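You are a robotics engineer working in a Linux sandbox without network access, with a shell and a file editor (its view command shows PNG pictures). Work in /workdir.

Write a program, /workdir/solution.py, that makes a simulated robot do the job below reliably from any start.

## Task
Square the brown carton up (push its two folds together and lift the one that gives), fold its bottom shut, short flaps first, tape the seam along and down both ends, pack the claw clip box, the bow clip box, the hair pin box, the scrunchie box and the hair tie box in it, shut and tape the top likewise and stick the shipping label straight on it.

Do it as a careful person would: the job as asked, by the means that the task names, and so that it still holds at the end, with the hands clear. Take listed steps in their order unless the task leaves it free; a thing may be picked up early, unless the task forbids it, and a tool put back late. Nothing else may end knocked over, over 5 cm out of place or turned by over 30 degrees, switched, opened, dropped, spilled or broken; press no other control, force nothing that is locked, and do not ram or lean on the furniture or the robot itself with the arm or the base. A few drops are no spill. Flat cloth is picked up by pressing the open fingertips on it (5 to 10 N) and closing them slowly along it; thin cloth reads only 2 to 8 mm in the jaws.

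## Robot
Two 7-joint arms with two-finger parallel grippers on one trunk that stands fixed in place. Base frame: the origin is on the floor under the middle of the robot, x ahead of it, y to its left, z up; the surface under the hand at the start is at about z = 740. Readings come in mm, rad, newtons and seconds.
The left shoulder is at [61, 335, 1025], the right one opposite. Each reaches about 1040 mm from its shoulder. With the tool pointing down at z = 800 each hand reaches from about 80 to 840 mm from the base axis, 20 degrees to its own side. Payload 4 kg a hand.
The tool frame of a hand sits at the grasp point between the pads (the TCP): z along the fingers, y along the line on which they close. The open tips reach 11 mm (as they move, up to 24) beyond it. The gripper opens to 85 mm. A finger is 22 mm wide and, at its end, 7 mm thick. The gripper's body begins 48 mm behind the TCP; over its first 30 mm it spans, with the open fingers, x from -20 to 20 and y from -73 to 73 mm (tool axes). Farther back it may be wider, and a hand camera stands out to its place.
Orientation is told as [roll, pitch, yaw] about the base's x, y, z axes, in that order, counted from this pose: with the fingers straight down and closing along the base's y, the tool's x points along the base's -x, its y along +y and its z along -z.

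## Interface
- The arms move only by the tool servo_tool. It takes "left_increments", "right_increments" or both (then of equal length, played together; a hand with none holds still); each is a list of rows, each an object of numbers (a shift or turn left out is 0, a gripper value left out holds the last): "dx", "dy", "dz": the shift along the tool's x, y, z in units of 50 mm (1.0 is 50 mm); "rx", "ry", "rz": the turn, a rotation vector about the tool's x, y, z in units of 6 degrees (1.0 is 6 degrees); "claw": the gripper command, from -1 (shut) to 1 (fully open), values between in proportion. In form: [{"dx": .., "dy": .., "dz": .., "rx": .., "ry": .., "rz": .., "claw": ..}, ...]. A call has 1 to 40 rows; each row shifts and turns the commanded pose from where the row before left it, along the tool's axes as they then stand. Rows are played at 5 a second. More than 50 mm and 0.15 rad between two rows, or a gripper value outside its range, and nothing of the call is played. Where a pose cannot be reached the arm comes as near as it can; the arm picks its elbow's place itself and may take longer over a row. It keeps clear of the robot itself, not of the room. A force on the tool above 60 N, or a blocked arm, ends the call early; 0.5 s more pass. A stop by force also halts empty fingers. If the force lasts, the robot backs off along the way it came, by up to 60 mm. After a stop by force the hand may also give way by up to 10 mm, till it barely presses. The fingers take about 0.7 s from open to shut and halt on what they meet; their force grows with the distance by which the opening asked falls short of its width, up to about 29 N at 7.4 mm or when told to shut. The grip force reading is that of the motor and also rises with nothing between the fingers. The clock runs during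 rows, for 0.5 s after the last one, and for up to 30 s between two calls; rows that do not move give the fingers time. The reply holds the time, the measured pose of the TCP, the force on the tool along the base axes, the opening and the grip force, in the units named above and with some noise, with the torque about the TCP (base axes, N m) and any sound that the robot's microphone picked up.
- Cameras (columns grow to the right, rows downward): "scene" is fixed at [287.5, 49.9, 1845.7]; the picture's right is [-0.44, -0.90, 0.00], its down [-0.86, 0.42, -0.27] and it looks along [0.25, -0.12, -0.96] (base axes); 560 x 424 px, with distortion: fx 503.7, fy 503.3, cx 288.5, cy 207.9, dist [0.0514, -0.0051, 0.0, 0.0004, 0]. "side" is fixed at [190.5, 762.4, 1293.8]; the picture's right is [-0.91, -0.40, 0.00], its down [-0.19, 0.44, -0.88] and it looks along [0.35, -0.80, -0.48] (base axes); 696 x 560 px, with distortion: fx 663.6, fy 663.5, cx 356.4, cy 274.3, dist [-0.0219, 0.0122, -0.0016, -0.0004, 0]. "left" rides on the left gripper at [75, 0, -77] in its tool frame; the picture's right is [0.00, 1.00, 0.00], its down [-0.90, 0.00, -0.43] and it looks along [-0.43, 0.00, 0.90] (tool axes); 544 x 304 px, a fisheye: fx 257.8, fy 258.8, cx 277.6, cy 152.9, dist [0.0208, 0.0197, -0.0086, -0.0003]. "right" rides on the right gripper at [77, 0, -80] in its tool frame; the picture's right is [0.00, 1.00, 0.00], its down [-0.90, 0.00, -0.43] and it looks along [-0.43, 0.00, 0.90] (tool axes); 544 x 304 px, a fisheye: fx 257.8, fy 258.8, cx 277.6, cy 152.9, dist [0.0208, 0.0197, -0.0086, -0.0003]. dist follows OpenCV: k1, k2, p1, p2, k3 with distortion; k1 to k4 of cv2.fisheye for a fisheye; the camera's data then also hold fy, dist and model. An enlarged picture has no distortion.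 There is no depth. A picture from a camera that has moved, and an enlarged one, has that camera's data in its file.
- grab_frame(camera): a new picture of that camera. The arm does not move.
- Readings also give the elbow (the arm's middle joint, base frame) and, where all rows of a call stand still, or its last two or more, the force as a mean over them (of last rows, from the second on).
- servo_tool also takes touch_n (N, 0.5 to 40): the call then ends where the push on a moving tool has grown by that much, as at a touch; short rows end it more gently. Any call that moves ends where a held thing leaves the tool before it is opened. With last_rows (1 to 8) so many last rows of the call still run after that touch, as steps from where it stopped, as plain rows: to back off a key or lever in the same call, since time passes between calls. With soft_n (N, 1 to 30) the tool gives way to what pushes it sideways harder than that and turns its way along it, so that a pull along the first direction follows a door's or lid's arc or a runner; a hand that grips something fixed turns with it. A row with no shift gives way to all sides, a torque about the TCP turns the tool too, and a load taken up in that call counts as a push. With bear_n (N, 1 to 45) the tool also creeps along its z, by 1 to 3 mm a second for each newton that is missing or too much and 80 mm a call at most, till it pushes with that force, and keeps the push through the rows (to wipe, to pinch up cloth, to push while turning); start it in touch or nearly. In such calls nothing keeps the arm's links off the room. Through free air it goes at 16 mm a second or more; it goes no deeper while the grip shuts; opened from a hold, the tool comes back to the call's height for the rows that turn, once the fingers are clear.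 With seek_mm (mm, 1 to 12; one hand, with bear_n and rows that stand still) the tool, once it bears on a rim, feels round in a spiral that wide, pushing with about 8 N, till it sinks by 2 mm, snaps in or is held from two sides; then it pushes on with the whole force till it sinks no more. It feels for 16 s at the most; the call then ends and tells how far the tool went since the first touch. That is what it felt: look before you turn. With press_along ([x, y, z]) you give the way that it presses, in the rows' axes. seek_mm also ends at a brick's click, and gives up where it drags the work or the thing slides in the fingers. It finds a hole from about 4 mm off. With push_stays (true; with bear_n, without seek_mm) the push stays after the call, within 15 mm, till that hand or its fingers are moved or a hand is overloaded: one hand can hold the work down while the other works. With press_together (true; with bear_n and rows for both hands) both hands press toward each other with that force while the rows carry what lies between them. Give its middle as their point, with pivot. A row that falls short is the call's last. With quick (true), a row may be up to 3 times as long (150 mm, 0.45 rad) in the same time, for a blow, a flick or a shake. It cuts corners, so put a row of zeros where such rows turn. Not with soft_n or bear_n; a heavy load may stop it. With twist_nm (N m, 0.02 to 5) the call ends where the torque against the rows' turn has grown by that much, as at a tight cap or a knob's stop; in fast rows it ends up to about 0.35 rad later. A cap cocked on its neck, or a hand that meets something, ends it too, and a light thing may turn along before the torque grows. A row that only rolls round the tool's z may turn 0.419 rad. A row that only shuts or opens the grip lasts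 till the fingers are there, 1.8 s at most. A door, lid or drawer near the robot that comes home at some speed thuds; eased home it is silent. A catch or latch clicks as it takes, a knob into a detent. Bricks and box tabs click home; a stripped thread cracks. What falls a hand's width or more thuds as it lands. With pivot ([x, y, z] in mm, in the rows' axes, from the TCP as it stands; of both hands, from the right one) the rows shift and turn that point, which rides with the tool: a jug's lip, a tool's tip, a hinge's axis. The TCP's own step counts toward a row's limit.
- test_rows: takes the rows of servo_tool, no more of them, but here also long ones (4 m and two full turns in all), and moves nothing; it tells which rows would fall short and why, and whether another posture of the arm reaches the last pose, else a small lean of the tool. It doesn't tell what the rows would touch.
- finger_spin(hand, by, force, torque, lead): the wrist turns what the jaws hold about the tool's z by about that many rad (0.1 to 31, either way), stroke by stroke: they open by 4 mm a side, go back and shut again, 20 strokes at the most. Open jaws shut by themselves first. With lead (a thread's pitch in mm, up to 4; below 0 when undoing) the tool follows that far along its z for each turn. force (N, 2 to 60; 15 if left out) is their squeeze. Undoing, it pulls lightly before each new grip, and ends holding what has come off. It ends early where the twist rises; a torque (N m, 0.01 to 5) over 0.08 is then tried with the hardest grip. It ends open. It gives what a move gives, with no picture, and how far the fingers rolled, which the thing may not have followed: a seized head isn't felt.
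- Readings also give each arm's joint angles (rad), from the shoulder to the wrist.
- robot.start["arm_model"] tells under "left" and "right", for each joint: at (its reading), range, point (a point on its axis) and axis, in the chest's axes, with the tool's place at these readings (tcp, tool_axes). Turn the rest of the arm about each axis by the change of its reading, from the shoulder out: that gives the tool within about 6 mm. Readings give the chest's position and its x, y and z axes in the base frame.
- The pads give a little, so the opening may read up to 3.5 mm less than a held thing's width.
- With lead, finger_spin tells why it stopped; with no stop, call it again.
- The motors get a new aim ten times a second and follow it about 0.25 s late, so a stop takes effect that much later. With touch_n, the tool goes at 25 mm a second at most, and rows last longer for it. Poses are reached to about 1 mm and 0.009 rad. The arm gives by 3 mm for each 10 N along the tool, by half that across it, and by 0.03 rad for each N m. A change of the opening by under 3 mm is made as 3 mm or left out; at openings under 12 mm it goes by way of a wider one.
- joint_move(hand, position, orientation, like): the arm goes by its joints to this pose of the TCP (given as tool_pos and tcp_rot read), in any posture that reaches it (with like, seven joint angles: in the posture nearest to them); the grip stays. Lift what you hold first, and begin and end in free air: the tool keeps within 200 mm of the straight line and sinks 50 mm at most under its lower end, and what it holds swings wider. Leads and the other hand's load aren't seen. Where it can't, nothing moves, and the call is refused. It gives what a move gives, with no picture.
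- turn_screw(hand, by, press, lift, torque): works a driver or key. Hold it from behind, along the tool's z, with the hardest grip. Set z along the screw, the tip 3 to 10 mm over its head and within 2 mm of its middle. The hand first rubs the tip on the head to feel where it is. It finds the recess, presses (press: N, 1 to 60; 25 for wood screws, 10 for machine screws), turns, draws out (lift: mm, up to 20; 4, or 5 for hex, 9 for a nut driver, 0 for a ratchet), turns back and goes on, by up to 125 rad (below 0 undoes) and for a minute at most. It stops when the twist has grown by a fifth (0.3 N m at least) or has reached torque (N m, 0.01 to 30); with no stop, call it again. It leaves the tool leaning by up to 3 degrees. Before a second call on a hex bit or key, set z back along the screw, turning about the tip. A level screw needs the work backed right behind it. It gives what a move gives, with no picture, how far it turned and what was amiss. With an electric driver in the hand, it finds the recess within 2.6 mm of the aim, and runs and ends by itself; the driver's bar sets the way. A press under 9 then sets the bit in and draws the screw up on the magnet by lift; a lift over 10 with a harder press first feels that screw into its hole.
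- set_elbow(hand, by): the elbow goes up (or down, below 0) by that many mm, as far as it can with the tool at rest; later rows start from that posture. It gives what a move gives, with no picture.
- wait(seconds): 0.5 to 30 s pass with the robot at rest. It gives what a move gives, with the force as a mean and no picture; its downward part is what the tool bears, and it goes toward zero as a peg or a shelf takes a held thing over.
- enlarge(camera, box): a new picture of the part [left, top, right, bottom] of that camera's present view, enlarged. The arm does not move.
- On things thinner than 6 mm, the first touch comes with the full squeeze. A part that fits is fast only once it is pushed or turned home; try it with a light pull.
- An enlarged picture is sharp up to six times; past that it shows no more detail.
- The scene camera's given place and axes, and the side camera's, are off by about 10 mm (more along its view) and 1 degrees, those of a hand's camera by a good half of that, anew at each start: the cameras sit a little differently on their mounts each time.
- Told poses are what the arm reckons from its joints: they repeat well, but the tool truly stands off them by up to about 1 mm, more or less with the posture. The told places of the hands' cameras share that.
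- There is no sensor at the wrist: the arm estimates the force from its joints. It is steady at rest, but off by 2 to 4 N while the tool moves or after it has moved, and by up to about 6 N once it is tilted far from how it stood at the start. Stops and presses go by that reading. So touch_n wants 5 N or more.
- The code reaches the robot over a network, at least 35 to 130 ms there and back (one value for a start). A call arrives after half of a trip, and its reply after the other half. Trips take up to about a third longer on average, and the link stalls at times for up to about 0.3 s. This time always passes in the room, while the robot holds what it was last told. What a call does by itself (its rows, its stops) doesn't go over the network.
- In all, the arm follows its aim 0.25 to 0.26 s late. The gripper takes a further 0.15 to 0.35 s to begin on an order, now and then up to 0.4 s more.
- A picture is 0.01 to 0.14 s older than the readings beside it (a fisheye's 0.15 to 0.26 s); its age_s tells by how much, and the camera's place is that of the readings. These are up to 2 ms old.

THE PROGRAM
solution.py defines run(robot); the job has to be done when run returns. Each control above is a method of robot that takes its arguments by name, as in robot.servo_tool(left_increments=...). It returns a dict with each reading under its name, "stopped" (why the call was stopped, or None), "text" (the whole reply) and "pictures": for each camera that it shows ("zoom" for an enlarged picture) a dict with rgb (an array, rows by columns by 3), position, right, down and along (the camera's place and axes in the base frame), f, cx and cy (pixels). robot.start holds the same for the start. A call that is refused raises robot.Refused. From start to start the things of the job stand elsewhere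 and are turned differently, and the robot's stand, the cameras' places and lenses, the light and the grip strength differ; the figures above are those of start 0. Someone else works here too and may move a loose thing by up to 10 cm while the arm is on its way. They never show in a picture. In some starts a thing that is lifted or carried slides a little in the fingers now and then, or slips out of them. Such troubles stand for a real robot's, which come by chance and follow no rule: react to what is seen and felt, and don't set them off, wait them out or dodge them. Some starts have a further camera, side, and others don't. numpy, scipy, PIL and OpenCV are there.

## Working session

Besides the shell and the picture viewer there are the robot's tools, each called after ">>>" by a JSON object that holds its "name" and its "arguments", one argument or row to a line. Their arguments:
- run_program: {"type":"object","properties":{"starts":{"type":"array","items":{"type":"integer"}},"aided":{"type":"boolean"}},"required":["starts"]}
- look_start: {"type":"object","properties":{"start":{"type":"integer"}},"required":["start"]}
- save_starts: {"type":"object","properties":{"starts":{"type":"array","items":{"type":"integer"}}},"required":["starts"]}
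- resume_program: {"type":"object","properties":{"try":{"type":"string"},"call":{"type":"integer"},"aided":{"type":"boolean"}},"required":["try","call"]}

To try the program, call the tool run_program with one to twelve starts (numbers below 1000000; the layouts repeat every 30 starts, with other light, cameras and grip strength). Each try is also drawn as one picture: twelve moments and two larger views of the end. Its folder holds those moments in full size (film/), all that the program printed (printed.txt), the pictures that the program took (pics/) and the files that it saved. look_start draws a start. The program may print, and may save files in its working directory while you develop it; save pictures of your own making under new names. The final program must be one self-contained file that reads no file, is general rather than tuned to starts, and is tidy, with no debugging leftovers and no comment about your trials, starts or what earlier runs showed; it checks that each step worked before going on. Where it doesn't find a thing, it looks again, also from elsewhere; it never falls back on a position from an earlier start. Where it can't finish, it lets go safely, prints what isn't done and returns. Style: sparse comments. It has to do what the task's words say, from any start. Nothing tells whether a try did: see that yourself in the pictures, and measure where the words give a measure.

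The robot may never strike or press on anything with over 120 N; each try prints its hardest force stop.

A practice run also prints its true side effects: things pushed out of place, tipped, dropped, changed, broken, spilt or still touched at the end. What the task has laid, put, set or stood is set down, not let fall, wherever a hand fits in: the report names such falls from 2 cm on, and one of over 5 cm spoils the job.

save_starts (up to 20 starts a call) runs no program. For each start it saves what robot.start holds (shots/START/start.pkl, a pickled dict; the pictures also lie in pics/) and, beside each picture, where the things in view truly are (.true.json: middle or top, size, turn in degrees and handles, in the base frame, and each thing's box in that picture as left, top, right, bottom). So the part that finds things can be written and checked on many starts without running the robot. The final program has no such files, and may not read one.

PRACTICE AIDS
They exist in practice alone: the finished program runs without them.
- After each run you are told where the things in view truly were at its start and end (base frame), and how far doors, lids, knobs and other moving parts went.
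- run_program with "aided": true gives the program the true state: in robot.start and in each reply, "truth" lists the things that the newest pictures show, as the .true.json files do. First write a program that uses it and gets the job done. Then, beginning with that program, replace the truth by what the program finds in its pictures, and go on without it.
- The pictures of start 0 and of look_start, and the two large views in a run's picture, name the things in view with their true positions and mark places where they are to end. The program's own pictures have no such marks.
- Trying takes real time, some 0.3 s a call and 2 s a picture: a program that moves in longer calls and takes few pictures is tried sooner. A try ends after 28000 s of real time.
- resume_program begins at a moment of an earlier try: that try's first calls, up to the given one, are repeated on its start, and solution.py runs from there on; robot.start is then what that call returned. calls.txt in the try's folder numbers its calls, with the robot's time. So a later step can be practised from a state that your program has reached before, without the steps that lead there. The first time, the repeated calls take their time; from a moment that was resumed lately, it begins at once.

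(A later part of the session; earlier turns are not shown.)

```bash
cd /workdir && sed -n 1,300p src/job.py
```

```text
class Job(Eyes):
    def __init__(self, robot):
        super().__init__(robot)
        self.spot = self.seam = self.gun_home = self.gun_rest = self.way_back = self.pinch = None
        self.gun_taken = self.tape_laid = self.label_laid = False

    def attempt(self, step, *args):
        for again in range(7):
            try:
                if again:
                    self.let_go()
                step(*args)
                return True
            except Exception as trouble:
                print(f'{step.__name__}: {trouble}')
        return False

    def let_go(self):
        """Sets down what the hands hold and takes them clear."""
        self.carrying.clear()
        self.wait(1)
        if self.gun_taken and self.gap('left') < 10:
            self.gun_taken, self.arm['left'].load = False, NO_LOAD
        if self.way_back:
            self.put_box_back()
        for h in HANDS*2:
            with suppress(Failed):
                self.withdraw_gun() if h == 'left' and self.gun_taken else self.withdraw(h)
        if self.gun_taken:
            self.park('right')
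            self.put_gun_back()
        with suppress(Failed):
            self.park('right', 85)
        self.park('left', None if self.pinch else 85)
        self.park('right', 85)

    def withdraw(self, h):
        p, R = self.aim[h] = self.pose(h)
        if p[2] < 950:
            if h == 'right' or not self.pinch:
                self.grip(h, min(85, self.gap(h)+12))
            self.go(h, (p-40*R[:, 2]+10*Z, R), step=10)
            self.nudge(h, Z*max(0, 980-self.aim[h][0][2]), step=25)

    # Squaring up

    def make_room(self):
        """Slides the flat carton until it lies across the robot's front and the hands fit at its folds and flaps."""
        rim = V(*[(a, b, 5) for a in np.linspace(-FLAT/2, FLAT/2, 13) for b in np.linspace(-118, 118, 9)
                  if abs(a) == FLAT/2 or abs(b) == 118])
        fingers = V(*[(side*(FLAT/2+a), b, z) for side in (1, -1) for a, z in ((23, 5), (30, 30), (38, 55)) for b in (-z/2-9, 0, z/2+9)])
        balls = [balls_at(at_folds(-FLAT/2*X, X, (side, 0), 0, -7), Arm.HAND)[0] for side in (1, -1)]
        wrist = V((-73, -325, 440), (-33, -325, 440))
        steps = np.arange(-96, 97, 6)
        moves = V(*[(x, y, yaw) for x in steps for y in steps for yaw in range(-102, -77, 4)])

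        def room(points, shifts, yaws):
            return self.room.distance(placed(points, middle+shifts, yaws), ('table', 'carton')).min(1)

        def room_at_folds(shifts, yaws):
            hands = [self.room.distance(placed(B[:, :3], middle+shifts, yaws), ('table', 'carton'))-B[:, 3] for B in balls]
            return np.min([room(fingers, shifts, yaws), room(wrist, shifts, yaws)-45, np.max([free.min(1) for free in hands], 0)], 0)

        for need in (3, 1, -1, -4, -7):
            middle, u = self.place, self.axis
            yaw = bearing(u)
            if abs(yaw+90) < 15 and room_at_folds(0*Z[None], V(yaw))[0] > need and middle[0] > self.room.edge+110:
                return middle-FLAT/2*u, u
            shifts, yaws = moves*(1, 1, 0), moves[:, 2]
            margin = np.minimum.reduce([room_at_folds(shifts, yaws)-8, room(rim, shifts, yaws)-3,
                                        room(rim, shifts/2, (yaws+yaw)/2)+5, middle[0]+shifts[:, 0]-self.room.edge-125])
            far_right = np.maximum(0, -120-middle[1]-shifts[:, 1])
            best = np.argmax(20*np.minimum(margin, 0)+np.minimum(margin, 20)-.2*norm(shifts)-np.abs(yaws+90)-far_right)
            press = [at_tip(middle+z*Z, frame(-Z, across(u)), 80) for z in (150, 20, 3)]
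            goal = at_tip(middle+shifts[best]+3*Z, frame(-Z, across(heading(yaws[best]))), 80)
            self.park('left')
            self.stage('right', press+[goal], 80)
            self.confirm_carton('right')
            self.go('right', press[1])
            self.go('right', press[2], step=4)
            self.go('right', goal, step=5, angle=2)
            self.place, self.axis = middle+shifts[best], heading(yaws[best])
            self.nudge('right', 150*Z, step=25)
            self.see_carton()
        raise Failed('no room beside the folds')

    def push_folds(self):
        fold, u = self.make_room()

        def opening(stance, slide):
            angles = [*range(28, 50, 2), *range(50, 93, 3), *range(88, 46, -4)]
            slid = np.maximum.accumulate(np.interp(angles, (42, 80), (0, slide)))
            path = [at_folds(fold+s*u, u, stance, a, np.interp(a, (26, 50), (14, 2))) for a, s in zip(angles, slid)]
            away = [shift(path[-1][0], 5*Z-12*u), shift(path[-1][1], 40*u-8*Z)]
            return path+[away, lifted(away, 110)]

        def route(i, stance):
            return [pair[i] for pair in [at_folds(fold, u, stance, 0, -7, z) for z in (130, 0)]+opening(stance, slide)]

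        def both_at(*how):
            return [at_folds(fold, u, stance, *how)[i] for i, stance in enumerate(stances)]

        def span():
            return norm(np.subtract(*[p+R[:, 2]*tip_reach(0) for p, R in map(self.pose, HANDS)]))

        slide = first_good(range(0, 111, 10), lambda s: self.hand_room([p[0] for p in opening((1, 0), s)[15:-2]]), 3)
        stances = [first_good(STANCES, lambda s: self.ease(h, route(i, s)), 15) for i, h in enumerate(HANDS)]
        pairs = list(zip(route(0, stances[0]), route(1, stances[1])))
        self.stage_both(pairs, 0)
        self.confirm_carton(*HANDS)
        self.both(both_at(0, -7, 18))
        if self.both(both_at(0, -7, 1.5), step=4, touch_n=12):
            raise Failed('a finger met something beside the fold')
        for height, press in ((-1.2, 26), (0, 30), (-2, 31)):
            self.both(both_at(0, -7, height), both_at(0, 9, height), both_at(6, 9, height), both_at(6, press, height), step=3)
            flat = span()
            self.both(*[both_at(a, np.interp(a, (14, 26), (press, 14)), height) for a in range(7, 27)])
            if span() < flat-4:
                break
            self.both(both_at(10, 9, height), both_at(0, 5, height), step=5)
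        else:
            raise Failed('the folds do not give')
        self.place, self.shear = fold+(slide+165)*u, 38
        self.both(*pairs[2:-2])
        self.both(pairs[-2], step=8)
        self.both(pairs[-1])

    def set_creases(self):
        """Bends the walls past square and holds them there, since card springs back."""
        u, v, angle = self.axis, across(self.axis), self.shear
        fold = self.place-(105+75*np.cos(angle*DEG))*u

        def pressing(aside):
            R = lean(turn(Z, aside) @ v, Z, 52)
            return [touching(fold+105*u-out*v+z*Z, Z, R, 60) for out, z in ((135, 130), (135, 30), (108, 12), (108, -1.5))]

        def pushing(stance):
            path = [at_right_wall(fold, u, a, stance) for a in (*np.arange(max(26, angle-14), 130, 4), 131)]
            return [shift(path[0], 15*u+120*Z), shift(path[0], 15*u)]+path

        stance = first_good(STANCES, lambda s: self.ease('right', pushing(s)), 15)
        push = pushing(stance)
        self.park('right')
        with self.kept_free(np.concatenate(balls_at(push, Arm.WRIST))):
            hold = first_good(map(pressing, (0, 10, -10)), lambda route: self.ease('left', route, alone=False), 10)
            self.stage('left', hold, 60)
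        self.go('left', *hold[1:3], step=25)
        self.go('left', hold[3], step=4)
        self.stage('right', push, 0)
        self.confirm_carton('right')
        self.go('right', push[1], step=25)
        self.place, self.shear = fold+108*u, 88
        self.go('right', *push[2:])
        self.wait(20)
        self.go('right', *[at_right_wall(fold, u, a, stance) for a in range(128, 60, -5)])
        self.nudge('right', 20*u, step=8)
        self.nudge('right', 130*Z)
        self.note_carton()
        self.park('right')
        self.go('left', hold[2], step=6)
        self.go('left', hold[1], hold[0])

    def square_up(self):
        for _ in range(6):
            self.see_carton()
            if self.shear > 84:
                return
            if self.shear < 18:
                self.push_folds()
            else:
                self.set_creases()
        raise Failed('the carton does not stay square')

    # Turning

    def roominess(self, h, poses, spots, yaws, skip=(), load=NO_LOAD):
        """For each spot and yaw of the carton, the margin that wrist and hand keep in poses given in its axes."""
        balls = np.r_[Arm.WRIST, Arm.HAND, load]
        P = placed(balls_at(poses, balls)[..., :3], spots, yaws)
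        reach = norm(P[:, :, 0]-self.arm[h].shoulder)
        free = self.room.distance(P, ('table', 'carton', *skip))-balls[:, 3]+15*(np.arange(len(balls)) > 1)
        return np.minimum.reduce([free.min((1, 2)), reach.min(1)-250, 720-reach.max(1)])

    def work_place(self):
        """The spot and the heading of the seam that leave most room for all the work."""
        x, y, yaws = V(*[(x, y, a) for x in range(400, 581, 10) for y in range(-160, 101, 10) for a in range(36, 61, 4)]).T
        spots, here = np.c_[x, y, 0*x], TABLE*Z
        around = V(*[(x, y, TABLE+12) for x in np.linspace(-130, 130, 7) for y in np.linspace(-145, 145, 7) if np.hypot(x, y) < 165])
        margins = [self.room.distance(spots[:, None]+around, ('table', 'carton')).min(1)+20, x-self.room.edge-95, y-self.room.wall-490]
        tops = TOP_UPSIDE_DOWN, TOP_UPRIGHT
        margins += [self.roominess('left', taping(here, X, top, SAGGED, *TAPE_PASS), spots, yaws, ('gun',), gun_balls(SAGGED)) for top in tops]
        flaps = [pair for top in tops for a in (-18, 45, 95) for pair in (at_short_flaps(here, X, top, a), at_long_flaps(here, X, top, a, 62))]
        for i, h in enumerate(HANDS):
            rolling = sum(turning((here, -Y, 180), (here, -Y, 270), h, 45, 35, 180), [])
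            margins += [self.roominess(h, [pair[i] for pair in flaps], spots, yaws), self.roominess(h, rolling[::3], spots, 0*yaws)]
        cost = np.exp(-np.array(margins)/15).sum(0)+1e-4*norm(spots-V(490, -50, 0))
        return spots[cost.argmin()]+here, heading(yaws[cost.argmin()])

    def turn_carton(self, place, axis, roll):
        """Takes the carton between both hands by its end walls."""
        start, end = (self.place, self.axis, self.roll), (place, axis, roll)
        if roll == self.roll:
            options = [(tilt, slope, 0) for slope in (60, 70, 45) for tilt in (15, -25, 0, 35)]
        else:
            options = [(tilt, slope, 180) for slope in (27, 35, 20, 45) for tilt in (45, 35, 57)]
        routes = [turning(start, end, h, *first_good(options, lambda o: self.ease(h, sum(turning(start, end, h, *o), []))))
                  for h in HANDS]
        come, carry, leave = [list(zip(*part)) for part in zip(*routes)]
        self.stage_both(come+carry+leave, 56)
        self.confirm_carton(*HANDS)
        self.both(come[1])
        self.both(come[2], step=10)
        self.both(carry[0], step=3)
        if roll != self.roll:
            self.flaps = OPEN
        self.place, self.axis, self.roll = end
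        self.both(*carry[1:-1], step=12)
        self.both(carry[-1], step=3)
        self.both(leave[0], step=3)
        self.both(leave[1], step=12)
        self.both(leave[2])

    def turn_to(self, roll):
        self.spot, self.seam = self.work_place()
        for _ in range(7):
            self.see_carton()
            if self.roll >= roll:
                return
            ready = abs(wrap(bearing(self.axis)+90)) < 18 and norm(self.place-self.spot) < 70
            self.turn_carton(self.spot, -Y, self.roll+90*ready)
        raise Failed('the carton does not turn over')

    def line_up(self):
        """Looks at the carton and sets it right if it is off its place."""
        for _ in range(3):
            self.see_carton()
            if abs(wrap(bearing(-self.axis)-bearing(self.seam))) < 6 and norm(self.place-self.spot) < 22:
                return
            self.turn_carton(self.spot, -self.seam, self.roll)
        raise Failed('the carton does not stay in its place')

    # Flaps

    def bend_flaps(self, paths, seconds):
        """Both hands bend two opposite flaps at once, so that the carton stays where it is, and crease them."""

        def outline(path):
            return [lifted(path[0], 45), *path[::5], path[-1], path[len(path)//2], lifted(path[len(path)//2], 70)]

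        path = first_good(paths, lambda p: self.ease_both(outline(p)), 15)
        self.stage_both(outline(path), 0)
        self.confirm_carton(*HANDS)
        self.both(path[0], step=12)
        self.both(*path[1:], touch_n=25)
        self.wait(seconds)
        reached = np.argmin([norm(left[0]-self.aim['left'][0]) for left, _ in path])
        self.both(*path[reached:min(reached-1, len(path)//2):-2] or path[:1])
        self.both(lifted([self.aim[h] for h in HANDS], 70), step=15)

    def fold_short_flaps(self):
        """Creased this far, they spring back no higher than level."""
        self.line_up()
        if self.flaps[2:].max() > 12:
            self.spread_long_flaps()
        where = self.place, -self.axis, self.top()
        self.bend_flaps([[at_short_flaps(*where, a) for a in range(-18, 153, 5)]], 12)
        self.flaps = np.r_[90, 90, self.flaps[2:]]
        self.see_carton()
        if self.flaps[:2].min() < 60:
            raise Failed('a short flap does not stay folded')

    def fold_long_flaps(self):
        self.line_up()
        where, start = (self.place, -self.axis, self.top()), round(self.flaps[2:].min())
        self.bend_flaps([[at_long_flaps(*where, start-30, slope, max(0, -.7*start))]+[at_long_flaps(*where, a, slope) for a in range(start-30, 96, 4)]
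                         for slope in (55, 62)], 6)
        self.flaps = V(90, 90, 50, 50)
        self.see_carton()
        if self.flaps[2:].min() < 38:
            raise Failed('a long flap does not stay folded')

    def spread_long_flaps(self):
        self.line_up()
        where, start = (self.place, -self.axis, self.top()), round(self.flaps[2:].max())
        self.bend_flaps([[in_long_flaps(*where, a) for a in range(-12-max(start, 0), 61, 4)]], 2)
        self.flaps = np.r_[self.flaps[:2], -30, -30]
        self.see_carton()
        if self.flaps[2:].max() > -15:
            raise Failed('a long flap does not stay open')

    def hold_seam(self):
        where = self.place, -self.axis, self.top()
        seams = [on_seam(*where, *way) for way in ((60, 0), (50, 0), (60, 6), (55, 12))]
        gun_way = [self.aim['left']]+taping(*where, self.in_hand, TAPE_START[::2], TAPE_FIRST_END[3::3])
        with self.kept_free(self.sweep('left', self.joints('left'), gun_way)):
            route = first_good([[shift(s, 80*Z), s, beside_seam(*where)] for s in seams], lambda r: self.ease('right', r, alone=False), 13)
            self.stage('right', route, 50)
        self.confirm_carton('right')
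```

```bash
cd /workdir && sed -n 300,571p src/job.py
```

```text
        self.confirm_carton('right')
        self.go('right', shift(route[1], 60*Z))
        self.go('right', shift(route[1], -7*Z), step=4)
        self.flaps = OPEN+90
        self.note_carton()

    # Taping

    def take_gun(self):
        """Lifted in a light grip, the gun tips until its handle bears on the hand, and then sits firmly."""
        gun = self.see_gun()

        def route(slant):
            pick = holding(*gun, gun_grip(slant, 183.5))
            return [shift(pick, 110*Z), pick, shift(pick, 190*np.sin((38-slant)*DEG)*Z), shift(pick, 190*Z)]

        slant = first_good((20, 16, 12, 8, 4), lambda s: self.ease('left', route(s), ('gun',)), 15)
        above, pick, tipped, high = route(slant)
        self.stage('left', [above, pick, high], 55, ('gun',))
        self.go('left', shift(pick, 45*Z))
        self.confirm('tape gun', gun[0], fit_gun([self.view('left')], gun))
        if self.go('left', pick, step=8, touch_n=12):
            raise Failed('the hand met something on its way to the gun')
        self.grip('left', 20.5)
        if not 19 < self.gap('left') < 27:
            raise Failed('the handle is not between the fingers')
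        if self.gun_home is None:
            self.gun_home, self.gun_rest = gun, shift(pick, -4*gun[1][:, 0])
        self.gun_taken, self.in_hand = True, SAGGED
        self.room.drop('gun')
        self.note_grip()
        self.go('left', tipped, step=4)
        self.grip('left', 0)
        self.carrying.add('left')
        self.go('left', high, step=15)

    def withdraw_gun(self):
        self.aim['left'] = self.pose('left')
        roller = held(self.aim['left'], self.in_hand)[0]
        if roller[2] < self.top()+40 and norm((roller-self.place)[:2]) < 200:
            if roller[2] < self.top()+5:
                self.nudge('left', 20*self.axis*np.sign((roller-self.place) @ self.axis)-20*across(self.axis), step=6)
            self.nudge('left', Z*(self.top()+60-roller[2])-60*across(self.axis), step=12)

    def put_gun_back(self):
        self.stage('left', [shift(self.gun_rest, 190*Z), self.gun_rest], None, ('gun', 'leaflet'))
        self.go('left', shift(self.gun_rest, 120*Z), step=20)
        self.go('left', shift(self.gun_rest, Z), step=6)
        self.carrying.discard('left')
        self.grip('left', 50)
        self.gun_taken, self.arm['left'].load = False, NO_LOAD
        self.note_gun(*self.gun_home)
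        self.nudge('left', 40*Z, step=10)
        self.nudge('left', 150*Z)

    def return_gun(self):
        if not self.gun_taken:
            self.take_gun()
        self.park('right')
        self.put_gun_back()
        (roller, axes), (home, home_axes) = self.see_gun(), self.gun_home
        if norm(roller-home) > 30 or norm(rotvec(axes.T @ home_axes)) > 10*DEG:
            raise Failed('the gun does not lie where it lay')
        self.gun_home = None

    def run_tape(self):
        where = self.place, -self.axis, self.top()

        def poses(*stretches):
            return taping(*where, self.in_hand, *stretches)

        self.stage('left', [before_taping(*where, self.in_hand)]+poses(*TAPE_PASS), None, ('carton', 'gun'), True)
        self.see_grip()
        self.hold_seam()
        self.see_grip()
        self.go('left', *poses(TAPE_START), step=15)
        self.heard = ''
        self.go('left', *poses(TAPE_FIRST_END), step=3.5)
        if 'rip' not in self.heard:
            raise Failed('the tape did not take')
        self.in_hand = shift(self.in_hand, X*(2.5-self.lag('left')[2]))
        aside = beside_seam(*where)
        self.nudge('right', 25*Z, step=6)
        self.go('right', shift(aside, 25*Z), step=10, gap=0)
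        self.go('right', shift(aside, -8*Z), step=4)
        self.go('left', *poses(TAPE_TOP), step=5)
        self.go('left', *poses(TAPE_FAR_END), step=3)
        for tilt in range(50, 17, -4):
            depth = np.interp(tilt, (18, 34), (-38, -51))
            self.go('left', *poses([(107+(62-tilt)*.15, depth, tilt)]), step=4, angle=2)
            if 'snap' in self.heard:
                break
        else:
            raise Failed('the tape was not cut')
        self.tape_laid = True
        self.go('left', *poses([(150, depth, tilt)]), step=5)
        self.go('left', *poses(TAPE_LEAVE[1:]), step=20, angle=5)
        self.nudge('right', 30*Z, step=10)
        self.nudge('right', 90*Z+30*across(self.axis))

    def tape_seam(self):
        if not self.tape_laid:
            self.line_up()
            self.park('right')
            self.take_gun()
            self.run_tape()
        if self.gun_home is not None:
            self.return_gun()
        taped, self.tape_laid = self.seam_is_taped(), False
        if not taped:
            raise Failed('the tape does not run along the seam and down both ends')

    # Packing

    def pack(self, name, aside, floor, lengthwise=False):
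        """Sets a box down aside from the carton's middle, at the height floor."""
        self.park('left')
        if self.is_packed(name):
            return
        if norm(self.place-self.spot) > 30:
            self.line_up()
            self.park('left')
        box = self.see_box(name)
        middle, along = box[0], level(box[1][:, 0])
        length, width, height = BOXES[name]
        span, hold = (length if lengthwise else width), min(height-8, 17)
        inward = -np.sign(aside)*across(-self.axis)
        outward = middle-at_height(self.arm['right'].shoulder, middle[2])
        tilt = turn(across(outward), -np.interp(norm(outward), (660, 740), (0, 9)))

        def route(x):
            R = tilt @ lean(-x, Z, 85)
            pick = at_tip(middle+(height/2-hold)*Z, R, span)
            slope = 90+np.arcsin(R[:, 2] @ x)/DEG
            rest = at_tip(at_height(self.place-abs(aside)*inward, floor+height-hold), lean(-inward, Z, slope), span)
            above = shift(pick, -90*R[:, 2])
            high = at_height(above[0]-unit(outward)*np.interp(norm(outward), (600, 740), (0, 70)), 970), R
            return [above, pick, above, high, (at_height(rest[0], 970), rest[1]), rest]

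        x = across(along) if lengthwise else along
        _, pick, above, high, over, rest = path = self.choose('right', [route(x), route(-x)], ('carton', 'tray'))
        self.stage('right', path, span+11, ('carton', 'tray'))
        self.go('right', shift(pick, -(hold+12)*pick[1][:, 2]))
        self.confirm(name, middle, fit_box([self.view('right')], name, box))
        if self.go('right', pick, step=5, touch_n=12):
            raise Failed(f'the hand met something on its way to the {name}')
        self.grip('right', span-5)
        if abs(self.gap('right')-span+1) > 3:
            raise Failed(f'the {name} is not between the fingers')
        self.way_back = name, span, [high, above, pick]
        self.carrying.add('right')
        self.nudge('right', 30*Z, step=8)
        self.go('right', above, high, over, step=25)
        self.confirm_carton('right')
        self.go('right', rest, step=5, touch_n=12)
        self.carrying.clear()
        self.way_back = None
        self.grip('right', span+8)
        self.nudge('right', -25*rest[1][:, 2], step=6)
        self.go('right', over, step=20)
        if not self.is_packed(name):
            raise Failed(f'the {name} is not in the carton')

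    def put_box_back(self):
        (name, span, (high, above, pick)), self.way_back = self.way_back, None
        here = self.aim['right'] = self.pose('right')
        if self.gap('right') < span-3.5:
            self.boxes[name] = here[0]
            return
        if norm((here[0]-pick[0])[:2]) > 40:
            self.go('right', (at_height(here[0], high[0][2]), here[1]), high, above, step=25)
        self.go('right', pick, step=5, touch_n=12)

    # Labelling

    def take_label(self):
        """Peels the label off, held in a way that lets the arm lay it too."""
        self.see_carton()
        label = self.see_label()

        def ease(side, yaw):
            return min(self.ease('left', peeling(*label, side)), self.ease('left', laying(self.place, heading(yaw), label_pinch(side))))

        ways = [(side, yaw) for yaw in (bearing(-self.axis), 60, 70, 80, 90) for side in (35, 50, 65, 80)]
        side, yaw = first_good(ways, lambda way: ease(*way), 15)
        if yaw != ways[0][1]:
            self.turn_carton(self.place, -heading(yaw), 270)
            self.see_carton()
        _, before, pinch, peeled, high = path = peeling(*label, side)
        self.stage('left', path, 30)
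        self.confirm('label', label[0], fit_label([self.view('left')], label))
        self.go('left', before)
        if self.go('left', pinch, step=8, touch_n=12):
            raise Failed('the hand met something on its way to the label')
        self.grip('left', 0)
        self.pinch = label_pinch(side)
        self.go('left', peeled, step=4)
        self.go('left', high, step=20)

    def dab(self, along, height):
        return at_tip(label_place(self.place, -self.axis)-along*self.axis+height*Z, frame(-Z, -self.axis), 34)

    def lay_label(self):
        """The right hand presses the label's far end on before the left one lets go."""
        for _ in range(3):
            path = laying(self.place, -self.axis, self.pinch)[1:]
            self.stage('left', path)
            with self.kept_free(self.sweep('left', self.joints('left'), path, 7)):
                self.stage('right', [self.dab(70, 130), self.dab(38, 0), self.dab(22, 0)], 34, alone=True)
            believed, self.pinch = self.pinch, None
            self.pinch = self.see_pinch(believed)
            if norm(believed[0]-self.pinch[0]) < 6 and norm(rotvec(believed[1].T @ self.pinch[1])) < 3*DEG:
                break
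            self.park('right')
        _, _, low, out, clear = laying(self.place, -self.axis, self.pinch)
        self.confirm_carton('right')
        self.go('left', low, step=5)
        self.go('right', self.dab(38, 60), self.dab(38, 15))
        self.go('right', self.dab(38, -4), step=4)
        self.pinch, self.label_laid = None, True
        self.go('right', self.dab(38, 5), self.dab(22, 5), self.dab(22, -4), step=4)
        self.grip('left', 14)
        self.go('left', out, step=5)
        self.go('left', clear)
        self.go('right', self.dab(22, 12), step=4)

    def stick_label(self):
        if not self.label_laid:
            if not self.pinch:
                self.take_label()
            self.lay_label()
        self.park('left')
        self.stage('right', [self.dab(22, 60), self.dab(-40, 0), self.dab(41, 0)], 34)
        for along in (22, 5, -12, -27, -40, 41):
            self.go('right', self.dab(along, 12), step=12)
            self.go('right', self.dab(along, -4), self.dab(along, 12), step=4)
        self.go('right', self.dab(41, 90), step=20)
        self.see_carton()
        (_, axes), agree = fit_label(self.views, (label_place(self.place, -self.axis), frame(Z, -self.axis)))
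        if agree < .7:
            raise Failed('the label is not on the carton')
        if abs(axes[:, 1] @ self.axis) > np.sin(5*DEG):
            print('The label sits askew.')

    def steps(self):
        return [('find the things', self.survey),
                ('square the carton up', self.square_up),
                ('turn it bottom up', self.turn_to, 90),
                ('fold the short bottom flaps', self.fold_short_flaps),
                ('fold the long bottom flaps', self.fold_long_flaps),
                ('tape the bottom', self.tape_seam),
                ('stand it upright', self.turn_to, 270),
                ('spread the top flaps', self.spread_long_flaps),
                *[('pack the '+name, self.pack, name, *place) for name, place in PACKING.items()],
                ('fold the short top flaps', self.fold_short_flaps),
                ('fold the long top flaps', self.fold_long_flaps),
                ('tape the top', self.tape_seam),
                ('stick the label on', self.stick_label),
                ('clear the hands', self.let_go)]

    def work(self):
        steps = self.steps()
        while steps and self.attempt(*steps[0][1:]):
            steps.pop(0)
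        if steps:
            self.pinch = None
            self.attempt(self.let_go)
            print('Not done:', ', '.join(step[0] for step in steps))


def run(robot):
    Job(robot).work()
```

```bash
cd /workdir && cat src/geo.py; cat src/dev.py; cat src/dev2.py
```

```text
LONG, SHORT, HIGH, FLAP, FLAT = 213.5, 153.5, 95., 73., 357.
TOP_UPSIDE_DOWN, TOP_UPRIGHT = TABLE+FLAP+HIGH+1, TABLE+HIGH
GUN_AXIS, LABEL_HEIGHT, TRAY_FLOOR = TABLE+29, TABLE+75, TABLE+4
BOXES = {'claw clip box': V(85, 46, 34), 'bow clip box': V(80, 50, 26), 'hair pin box': V(70, 36, 20),
         'scrunchie box': V(54, 54, 34), 'hair tie box': V(75, 40, 28)}
# Two stacks in the middle, clear of the short flaps' swing: how far aside, at what height, and whether held by its length.
PACKING = {'claw clip box': (-27, TABLE+4), 'bow clip box': (-28, TABLE+38), 'hair pin box': (38, TABLE+7.5, True),
           'scrunchie box': (42, TABLE+27.5), 'hair tie box': (-4, TABLE+64)}


def lean(n, r, deg):
    """Fingers toward n, the hand standing back along r by deg, its camera on the outer side."""
    c, s = np.cos(deg*DEG), np.sin(deg*DEG)
    return frame(n*c-r*s, -n*s-r*c)


def touching(point, normal, R, gap=0.):
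    """The pose in which the fingertips just meet a face."""
    return at_tip(point+normal*(10*abs(R[:, 0] @ normal)+(gap/2+6)*abs(R[:, 1] @ normal)), R, gap)


def on_flap(hinge, inward, angle, R, out=55):
    c, s = np.cos(angle*DEG), np.sin(angle*DEG)
    normal = Z*s-inward*c
    return touching(hinge+out*(Z*c+inward*s)+2*normal, normal, R)


def viewpoint(target, along, distance, up):
    """The tool pose whose camera looks at the target, with up at the picture's top."""
    R = frame(along, up) @ turn(Y, 25.5)
    return target-unit(along)*distance-R @ V(76, 0, -78), R


def lifted(pair, height):
    return [shift(pose, height*Z) for pose in pair]


STANCES = [(side, outward) for outward in (0, 10, 20) for side in (1, -1)]


def beside_fold(u, side, outward):
    return turn(u, -outward) @ frame(-Z, side*across(u))


def at_folds(fold, u, stance, angle, press, height=0.):
    """Both hands on the flat carton's folds while the right one rises by angle.

    They start leaning outward, so that the edges of their tips push between the two layers.
    """
    v, upright = across(u), beside_fold(u, *stance)
    fold = fold+Z*stance[1]*.17
    diagonal = (210+147*np.cos(angle*DEG))*u+147*np.sin(angle*DEG)*Z
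    back = np.interp(angle, (60, 90), (15, 38))
    over = turn(v, np.interp(angle, (24, 50, 90), (15, -12, -21)))
    left, right = turn(v, -back) @ upright, over @ upright
    depth = np.interp(angle, (24, 50), (1.5-height, 12))
    return [at_tip(fold+(press-7)*u+(7*np.sin(back*DEG)+np.interp(angle, (24, 50), (height, 1.2)))*Z, left),
            at_tip(fold+diagonal+5*Z+7*over @ u-press*unit(diagonal)+depth*right[:, 2], right)]


def at_right_wall(fold, u, angle, stance):
    c, s = np.cos(angle*DEG), np.sin(angle*DEG)
    return at_tip(fold+(216+max(147*c, 127*c))*u+(127*s+3)*Z, beside_fold(u, *stance))


def turning(start, end, h, tilt, slope, side):
    """One hand's poses that come to an end wall, carry the carton from start to end, and leave it.

    Start and end hold a place, the long axis and a roll: 0 lying, 90 bottom up, 180 lying again, 270 upright.
    """
    (a, u, roll), (b, w, next_roll) = start, end

    def pose(k, half, raised=0.):
        rolled = (next_roll-roll)*k
        axis = turn(Z, wrap(bearing(w)-bearing(u))*k) @ u
        bottom = turn(axis, -roll-rolled) @ -across(axis)
        height = (HIGH/2+FLAP*(bottom[2] > 0))*abs(bottom[2])+(SHORT/2+1.75)*norm(bottom[:2])
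        middle = at_height(a+(b-a)*k, TABLE+height+raised)-20*(next_roll == 270)*bottom
        n = axis if h == 'left' else -axis
        return touching(middle-n*half, -n, lean(n, turn(axis, tilt-rolled) @ Z, slope) @ turn(Z, side), 56)

    def over(k):
        return shift(pose(k, 150), Z*(1000-pose(k, 150)[0][2]))

    hold, lift = LONG/2-3.25, 1.5+7*(next_roll != roll)
    return ([over(0), pose(0, 135), pose(0, 118)],
            [pose(0, hold)]+[pose(k, hold, lift) for k in np.linspace(0, 1, 19)]+[pose(1, hold, -1)],
            [pose(1, 113), pose(1, 135), over(1)])


def at_short_flaps(place, t, top, angle):
    return [on_flap(at_height(place, top-6)-n*LONG/2, n, angle, lean(n, Z, np.interp(angle, (20, 90), (92, 72)))) for n in (-t, t)]


def at_long_flaps(place, t, top, angle, slope, aside=0.):
    g, slope, out = across(t), np.interp(angle, (0, 80), (72, slope)), np.interp(angle, (30, 80), (55, 46))
    return [on_flap(at_height(place, top-2)-n*(SHORT/2+aside), n, angle, lean(n, Z, slope), out) for n in (-g, g)]


def in_long_flaps(place, t, top, angle):
    g = across(t)
    return [on_flap(at_height(place, top-2)+n*SHORT/2, n, angle, lean(-n, Z, 75), 58) for n in (g, -g)]


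def on_seam(place, t, top, along, aside):
    return at_tip(at_height(place+along*t, top), turn(t, aside) @ frame(-Z, t), 50)


def beside_seam(place, t, top):
    g = across(t)
    return at_tip(at_height(place+10*t-58*g, top+4), turn(g, -15) @ frame(lean(g, Z, 55)[:, 2], t))


def gun_grip(slant, reach=181., depth=3.):
    """The tool's pose in the gun's axes, which stand at the roller: x from the handle, z along the roller."""
    return V(-reach, 30, depth), frame(X*np.sin(slant*DEG)-Z*np.cos(slant*DEG), X)


SAGGED = gun_grip(38, 194)


def gun_balls(grip):
    """Balls that cover the gun, in the tool's axes."""
    balls = V((0, 0, 0, 28), (-108, 58, 0, 56), (-275, 30, 0, 25))
    return np.c_[(balls[:, :3]-grip[0]) @ grip[1], balls[:, 3]]


def holding(origin, axes, grip):
    return origin+axes @ grip[0], axes @ grip[1]


def held(pose, grip):
    axes = pose[1] @ grip[1].T
    return pose[0]-axes @ grip[0], axes


def hanging(t, tilt):
    return frame(across(t), -(Z*np.cos(tilt*DEG)+t*np.sin(tilt*DEG)))


# Places of the roller: along the seam, above the top, and the gun's tilt.
TAPE_START = (-148, 0, 0), (-142, -42, 0), (-130, -42, 0)
TAPE_FIRST_END = (-109, -42, 0), (-110, -2, 0), (-116, 10, 0), (-112, 18, 0), (-100, 18, 0), (-100, 7.5, 0), (-68, 7.5, 0)
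TAPE_TOP = (20, 7.5, 10), (95, 8, 40)
TAPE_FAR_END = (104, 8, 50), (112, 13, 52), (124, 8, 57), (126, -14, 62), (108, -16, 62), (108, -51, 62)
TAPE_LEAVE = (150, -50, 44), (155, 60, 25), (60, 70, 0)
TAPE_PASS = TAPE_START, TAPE_FIRST_END, TAPE_TOP, TAPE_FAR_END, TAPE_LEAVE


def taping(place, t, top, grip, *stretches):
    return [holding(at_height(place+a*t, top+z), hanging(t, tilt), grip) for s in stretches for a, z, tilt in s]


def before_taping(place, t, top, grip):
    return holding(at_height(place-120*t+110*across(t), top+60), hanging(t, 0), grip)


def label_pinch(side):
    """The tool's pose in the label's axes (x toward its far end, z up), pointing side degrees to the right of x."""
    d = heading(-side)
    return at_tip(V(-33, min(side, 45)*12/45, 0), frame(d, across(d)))


def peeling(middle, axes, side):
    axes = frame(Z, axes[:, 0])
    pinch, along = holding(middle, axes, label_pinch(side)), axes[:, 0]
    before = shift(pinch, -60*pinch[1][:, 2])
    return [shift(before, 130*Z), before, pinch, shift(pinch, 50*(Z-along)), shift(pinch, 200*Z-70*along)]


def label_place(place, t):
    return at_height(place+37.5*across(t), TOP_UPRIGHT)


def laying(place, t, pinch):
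    """The label is held sloping, so that its far end meets the carton first."""
    axes = turn(across(t), 25) @ frame(Z, t)
    low = holding(label_place(place, t)+22*Z-33*t+33*axes[:, 0], axes, pinch)
    out = shift(low, -35*low[1][:, 2])
    return [shift(low, 100*Z), shift(low, 45*Z), low, out, shift(out, 90*Z)]

import pickle, time
np.set_printoptions(precision=1, suppress=True, linewidth=200)
TRUTH = {}; SEEN = []; TROUBLES = []; LASTPIC = [0]
import builtins
def print(*a, **k):
    with open('log.txt', 'a') as f: builtins.print(*a, **k, file=f)
    if re.match(r'\w+: ', str(a[0])): TROUBLES.append(a[0])
    if str(a[0]).startswith(('Not done', 'RESULT', 'The ')): builtins.print(*a, **k)
_call = Bot.call
def _dev_call(self, name, **a):
    aim, Q = self.aim['right'], self.joints('right')[None]
    try: r = _call(self, name, **a)
    except Failed as e: print('    REFUSED', name, a.get('hand'), str(e)[:230], np.round(a.get('position', 0)), np.round(a.get('like', 0), 2), 'from', np.round(self.pose(a.get('hand', 'left'))[0]), self.joints(a.get('hand', 'left'))); raise
    if name == 'joint_move' and np.abs(self.joints(a['hand'])-a['like']).max() > .25: print('    OTHER POSTURE', a['hand'], self.joints(a['hand']), np.round(a['like'], 2))
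    for l in r['text'].split('\n'):
        if 'leant' in l or 'thud' in l: print('    NOTE', l[:150], 't=%.0f' % r.get('t', 0))
    if name == 'joint_move': print('    jm', a['hand'][0], np.round(a['position']), np.round(a['like'], 1))
    if name == 'servo_tool' and 'right_increments' in a and not r['stopped']:
        p, R = aim; P = Q; moved = 0
        for row in a['right_increments']:
            p, R = p+R @ V(row['dx'], row['dy'], row['dz'])*50, R @ Rotation.from_rotvec(V(row['rx'], row['ry'], row['rz'])*6*DEG).as_matrix()
            N = self.arm['right'].solve(P, (p, R), 2)[0]; moved += norm(N-P)[0]; P = N
        open('elbow.txt', 'a').write('%.0f %.2f %.0f %.0f %.0f\n' % (r['t'], moved, self.arm['right'].balls(P)[0][0, 1, 1], r['right_elbow'][1], self.room.wall))
    if name == 'grab_frame': LASTPIC[0] = r['pictures'][a['camera']]
    for t in r.get('truth', []): TRUTH[t['name']] = t
    SEEN[:] = [t['name'] for t in r.get('truth', [])]
    if name == "set_elbow": print("    set_elbow")
    if r.get('stopped') and ('left the tool' not in r['stopped'] or 'thud' in r['text']): print('    STOP', r['stopped'][:80], 't=%.0f' % r['t'], r['left_wrist_force'], r['right_wrist_force'])
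    return r
Bot.call = _dev_call
_stage = Bot.stage
def _dev_stage(self, h, poses, *a, **k):
    m = _stage(self, h, poses, *a, **k)
    if m < 10: print("    stage", h, "margin %.0f" % m)
    return m
Bot.stage = _dev_stage
_go = Bot.go
def _dev_go(self, h, *a, **k):
    r = _go(self, h, *a, **k)
    if sys._getframe(1).f_code.co_name == 'run_tape' and k.get('step', 9) < 5 and h == 'left':
        F = frame(Z, -self.axis); print('      go', I(self.lag(h) @ F), I(self.force(h) @ F), I(self.force('right') @ F), self.heard.count('rip'), 'snap' in self.heard)
    return r
Bot.go = _dev_go
def save(name, p):
    cv2.imwrite(name+'.png', p['rgb'][:, :, ::-1]); pickle.dump(p, open(name+'.pkl', 'wb'))
def snap(b, cam, name):
    p = b.call('grab_frame', camera=cam)['pictures'][cam]; save(name, p); return p
def zoom_at(b, cam, P, rad, name):
    c = b.call('grab_frame', camera=cam)['pictures'][cam]; uv = project(c, P); r = rad/norm(P-c['position'])*c['f']; H, W = c['rgb'].shape[:2]
    box = [max(0, uv[0]-r), max(0, uv[1]-r*H/W), min(W, uv[0]+r), min(H, uv[1]+r*H/W)]
    try: save(name, b.call('enlarge', camera=cam, box=[int(v) for v in box])['pictures']['zoom'])
    except b.robot.Refused: save(name, c)
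def state(b, tag='', look=True):
    if look: b.call('grab_frame', camera='scene')
    s = tag+' t=%.0f' % b.last['t']
    for h in HANDS: s += ' %s%s' % (h[0], str(np.round(b.force(h)).astype(int).tolist()).replace(' ', ''))
    s += ' '+' '.join(''.join(w[0] for w in n.split()[2:])+'=%.0f' % t['now'] for n, t in sorted(TRUTH.items()) if 'now' in t and n in SEEN and abs(t['now']) > .9)
    if 'brown carton' in SEEN:
        c = TRUTH['brown carton']; s += ' | c%s y%.0f t%.0f' % (str([int(v) for v in c['centre']]).replace(' ', ''), c['yaw'], c['tilt'])
    print(s)

import sys, traceback
from copy import deepcopy
DATA = []; STATES = {}; RESUME = None; LAST = 99; FIRST = 0; SHOT = [0]
_view = Job.view
SKIP = ('robot', 'last', 'arm', 'room', 'random', 'views', 'steps', 'attempt')
def _dev_view(self, h):
    v = _view(self, h); names = [f.name for f in traceback.extract_stack()]
    tag = [n for n in names if n.startswith(('see_', 'survey', 'confirm', 'seam_is'))] or [names[-2]]
    DATA.append(dict(tag=tag[-1], hand=h, pic=LASTPIC[0], pose=self.pose(h), gap=self.gap(h), t=self.last['t'], truth=deepcopy(TRUTH), seen=list(SEEN),
                     me={k: deepcopy(v) for k, v in self.__dict__.items() if k not in SKIP}))
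    return v
Job.view = _dev_view
_best = best_fit
def best_fit(*a):
    r = _best(*a); AGREE.append(r[1]); return r
AGREE = []
def I(v): return str([int(round(x)) for x in np.ravel(v)]).replace(' ', '')
def _errors(self, name, a, r):
    T = TRUTH; n = 'brown carton '
    if name == 'see_carton':
        s = 'roll %d %s yaw %.0f shear %.0f flaps %s' % (self.roll, I(self.place[:2]), bearing(self.axis), self.shear, I(self.flaps))
        if n+'back wall' in SEEN and n[:-1] in SEEN:
            side = 'bottom' if self.roll < 180 else 'top'; c = T[n[:-1]]
            s += ' err %s %.1f true %.0f %s' % (I((self.place-(V(*c['centre'])+T[n+'back wall']['centre'])/2)[:2]), wrap(bearing(self.axis)-c['yaw'], 180), T.get(n+'left wall', {'now': 0})['now'], I([T.get(n+k+' '+side+' flap', {'now': 0})['now'] for k in ('left', 'right', 'front', 'back')]))
        return s
    if name == 'see_gun':
        h = r[0]+r[1] @ V(-235, 30, 0); g = T.get('blue tape gun')
        return '%s up %s' % (I(h), I(r[1][2]*10))+(' err %s %.1f tilt %d' % (I(h-g['handles'][0]), wrap(bearing(r[1][:, 0])-g['yaw']), g['tilt']) if g else '')
    if name == 'see_grip':
        p, R = self.pose('left'); p0, R0 = self.in_hand; s0 = np.arcsin(R0[0, 2])/DEG; s = '%.1f %s gap %.1f' % (s0, p0, self.gap('left')); g = T.get('blue tape gun')
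        if g:
            A = R @ R0.T; h, m = (V(*g['handles'][0])-p) @ A, (V(*g['centre'])-p) @ A
            sag = np.arctan2(h[2]-m[2], m[0]-h[0])/DEG; m = m @ turn(Y, sag); s += ' true %.1f %.1f %.1f' % (s0+sag, m[0]+142, -m[2])
        return s
    if name == 'see_box':
        b = T.get(a[0]); return '%s up %s' % (I(r[0]), I(r[1][2]*10))+(' err %s %.0f tilt %d' % (I(r[0]-b['centre']), wrap(bearing(r[1][:, 0])-b['yaw'], 90), b['tilt']) if b else '')
    if name == 'see_label':
        b = T.get('shipping label'); return I(r[0])+(' err %s %.1f' % (I(r[0]-b['centre']), wrap(bearing(r[1][:, 0])-b['yaw']-90)) if b else '')
    if name == 'see_pinch':
        b = TRUTH.get('shipping label'); m, A = held(self.pose('left'), r); return 'moved %s %.1f' % (I(r[0]-a[0][0]), rotvec(r[1] @ a[0][1].T)[2]/DEG)+(' err %s %.1f tilt %d' % (I((m-b['centre']) @ frame(Z, A[:, 0])), wrap(bearing(A[:, 0])-b['yaw']-90), b['tilt']) if b else '')
    if name == 'survey': return 'edge %.0f wall %.0f mounts %s' % (self.room.edge, self.room.wall, [m[0] for m in self.mount.values()])
    if name == 'confirm': return '%s %s %.2f' % (a[0], I(a[2][0][0]-a[1]), a[2][1])
    return str(r)
def _log(name):
    f = getattr(Job, name)
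    def g(self, *a, **k):
        n = len(DATA); del AGREE[:]
        if name == 'confirm': print('    confirm', _errors(self, name, a, 0)); return f(self, *a)
        r = f(self, *a, **k); print('    %s @%d%s' % (name, n, '+%d' % (len(DATA)-n) if len(DATA)-n > 1 else ''), _errors(self, name, a, r), I(np.array(AGREE)*100)); return r
    g.__name__ = name; setattr(Job, name, g)
for _n in 'see_carton see_gun see_grip see_box see_label see_pinch survey confirm seam_is_taped'.split(): _log(_n)
def shot(b, name):
    SHOT[0] += 1
    try: zoom_at(b, 'side' if 'side' in CAMS else 'scene', at_height(b.place, 830), 260, 'z%02d_%s' % (SHOT[0], name))
    except Exception as e: print('no shot', e)
def _watch(name):
    f = getattr(Job, name)
    def g(self, *a, **k):
        try: return f(self, *a, **k)
        except Failed: raise
        except Exception: print(traceback.format_exc()); raise
        finally:
            if WATCH: shot(self, name)
            state(self, name, bool(WATCH))
    g.__name__ = name; setattr(Job, name, g)
WATCH = 0
for _n in 'survey square_up push_folds set_creases turn_carton spread_long_flaps fold_short_flaps fold_long_flaps hold_seam take_gun run_tape put_gun_back pack take_label stick_label'.split(): _watch(_n)
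def run(robot):
    global CAMS
    if RESUME:
        d = pickle.loads(RESUME); b = Job.__new__(Job); b.carrying = set(); b.reserved = NO_LOAD; b.__dict__.update(d['job']); b.robot = robot; TRUTH.update(d['truth']); CAMS = d['cams']
        b.arm = {h: Arm.__new__(Arm) for h in HANDS}; b.room = Room(); b.room.__dict__.update(d['room'])
        for h in HANDS: b.arm[h].__dict__.update(d['arm'][h])
        b.wait(.5)
        for h in HANDS:
            if norm(b.lag(h)) > 3 and norm(b.force(h)) < 5: print('RESYNC', h, b.lag(h)); b.aim[h] = b.pose(h)
    else:
        b = Job(robot); CAMS = list(robot.start['pictures'])
        for t in robot.start.get('truth', []): TRUTH[t['name']] = t
    steps = b.steps(); count = [FIRST]; attempt = b.attempt
    def dev_attempt(step, *a, **k):
        if count[0] < len(steps):
            STATES[count[0]] = (b.last['t'], pickle.dumps(dict(job={k: v for k, v in b.__dict__.items() if k not in ('robot', 'arm', 'room', 'steps', 'attempt', 'views')}, truth=TRUTH, cams=CAMS, room=b.room.__dict__, arm={h: b.arm[h].__dict__ for h in HANDS})))
            print('#%d' % count[0], steps[count[0]][0], 't=%.0f' % b.last['t']); count[0] += 1
        return attempt(step, *a, **k)
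    b.attempt = dev_attempt; b.steps = lambda: steps[FIRST:LAST]
    t0 = time.time()
    try: b.work(); print('RESULT %.0f s real, %d troubles: %s' % (time.time()-t0, len(TROUBLES), '; '.join(t[:70] for t in TROUBLES[:4])))
    finally:
        pickle.dump(DATA, open('data.pkl', 'wb')); pickle.dump(STATES, open('states.pkl', 'wb'))
```

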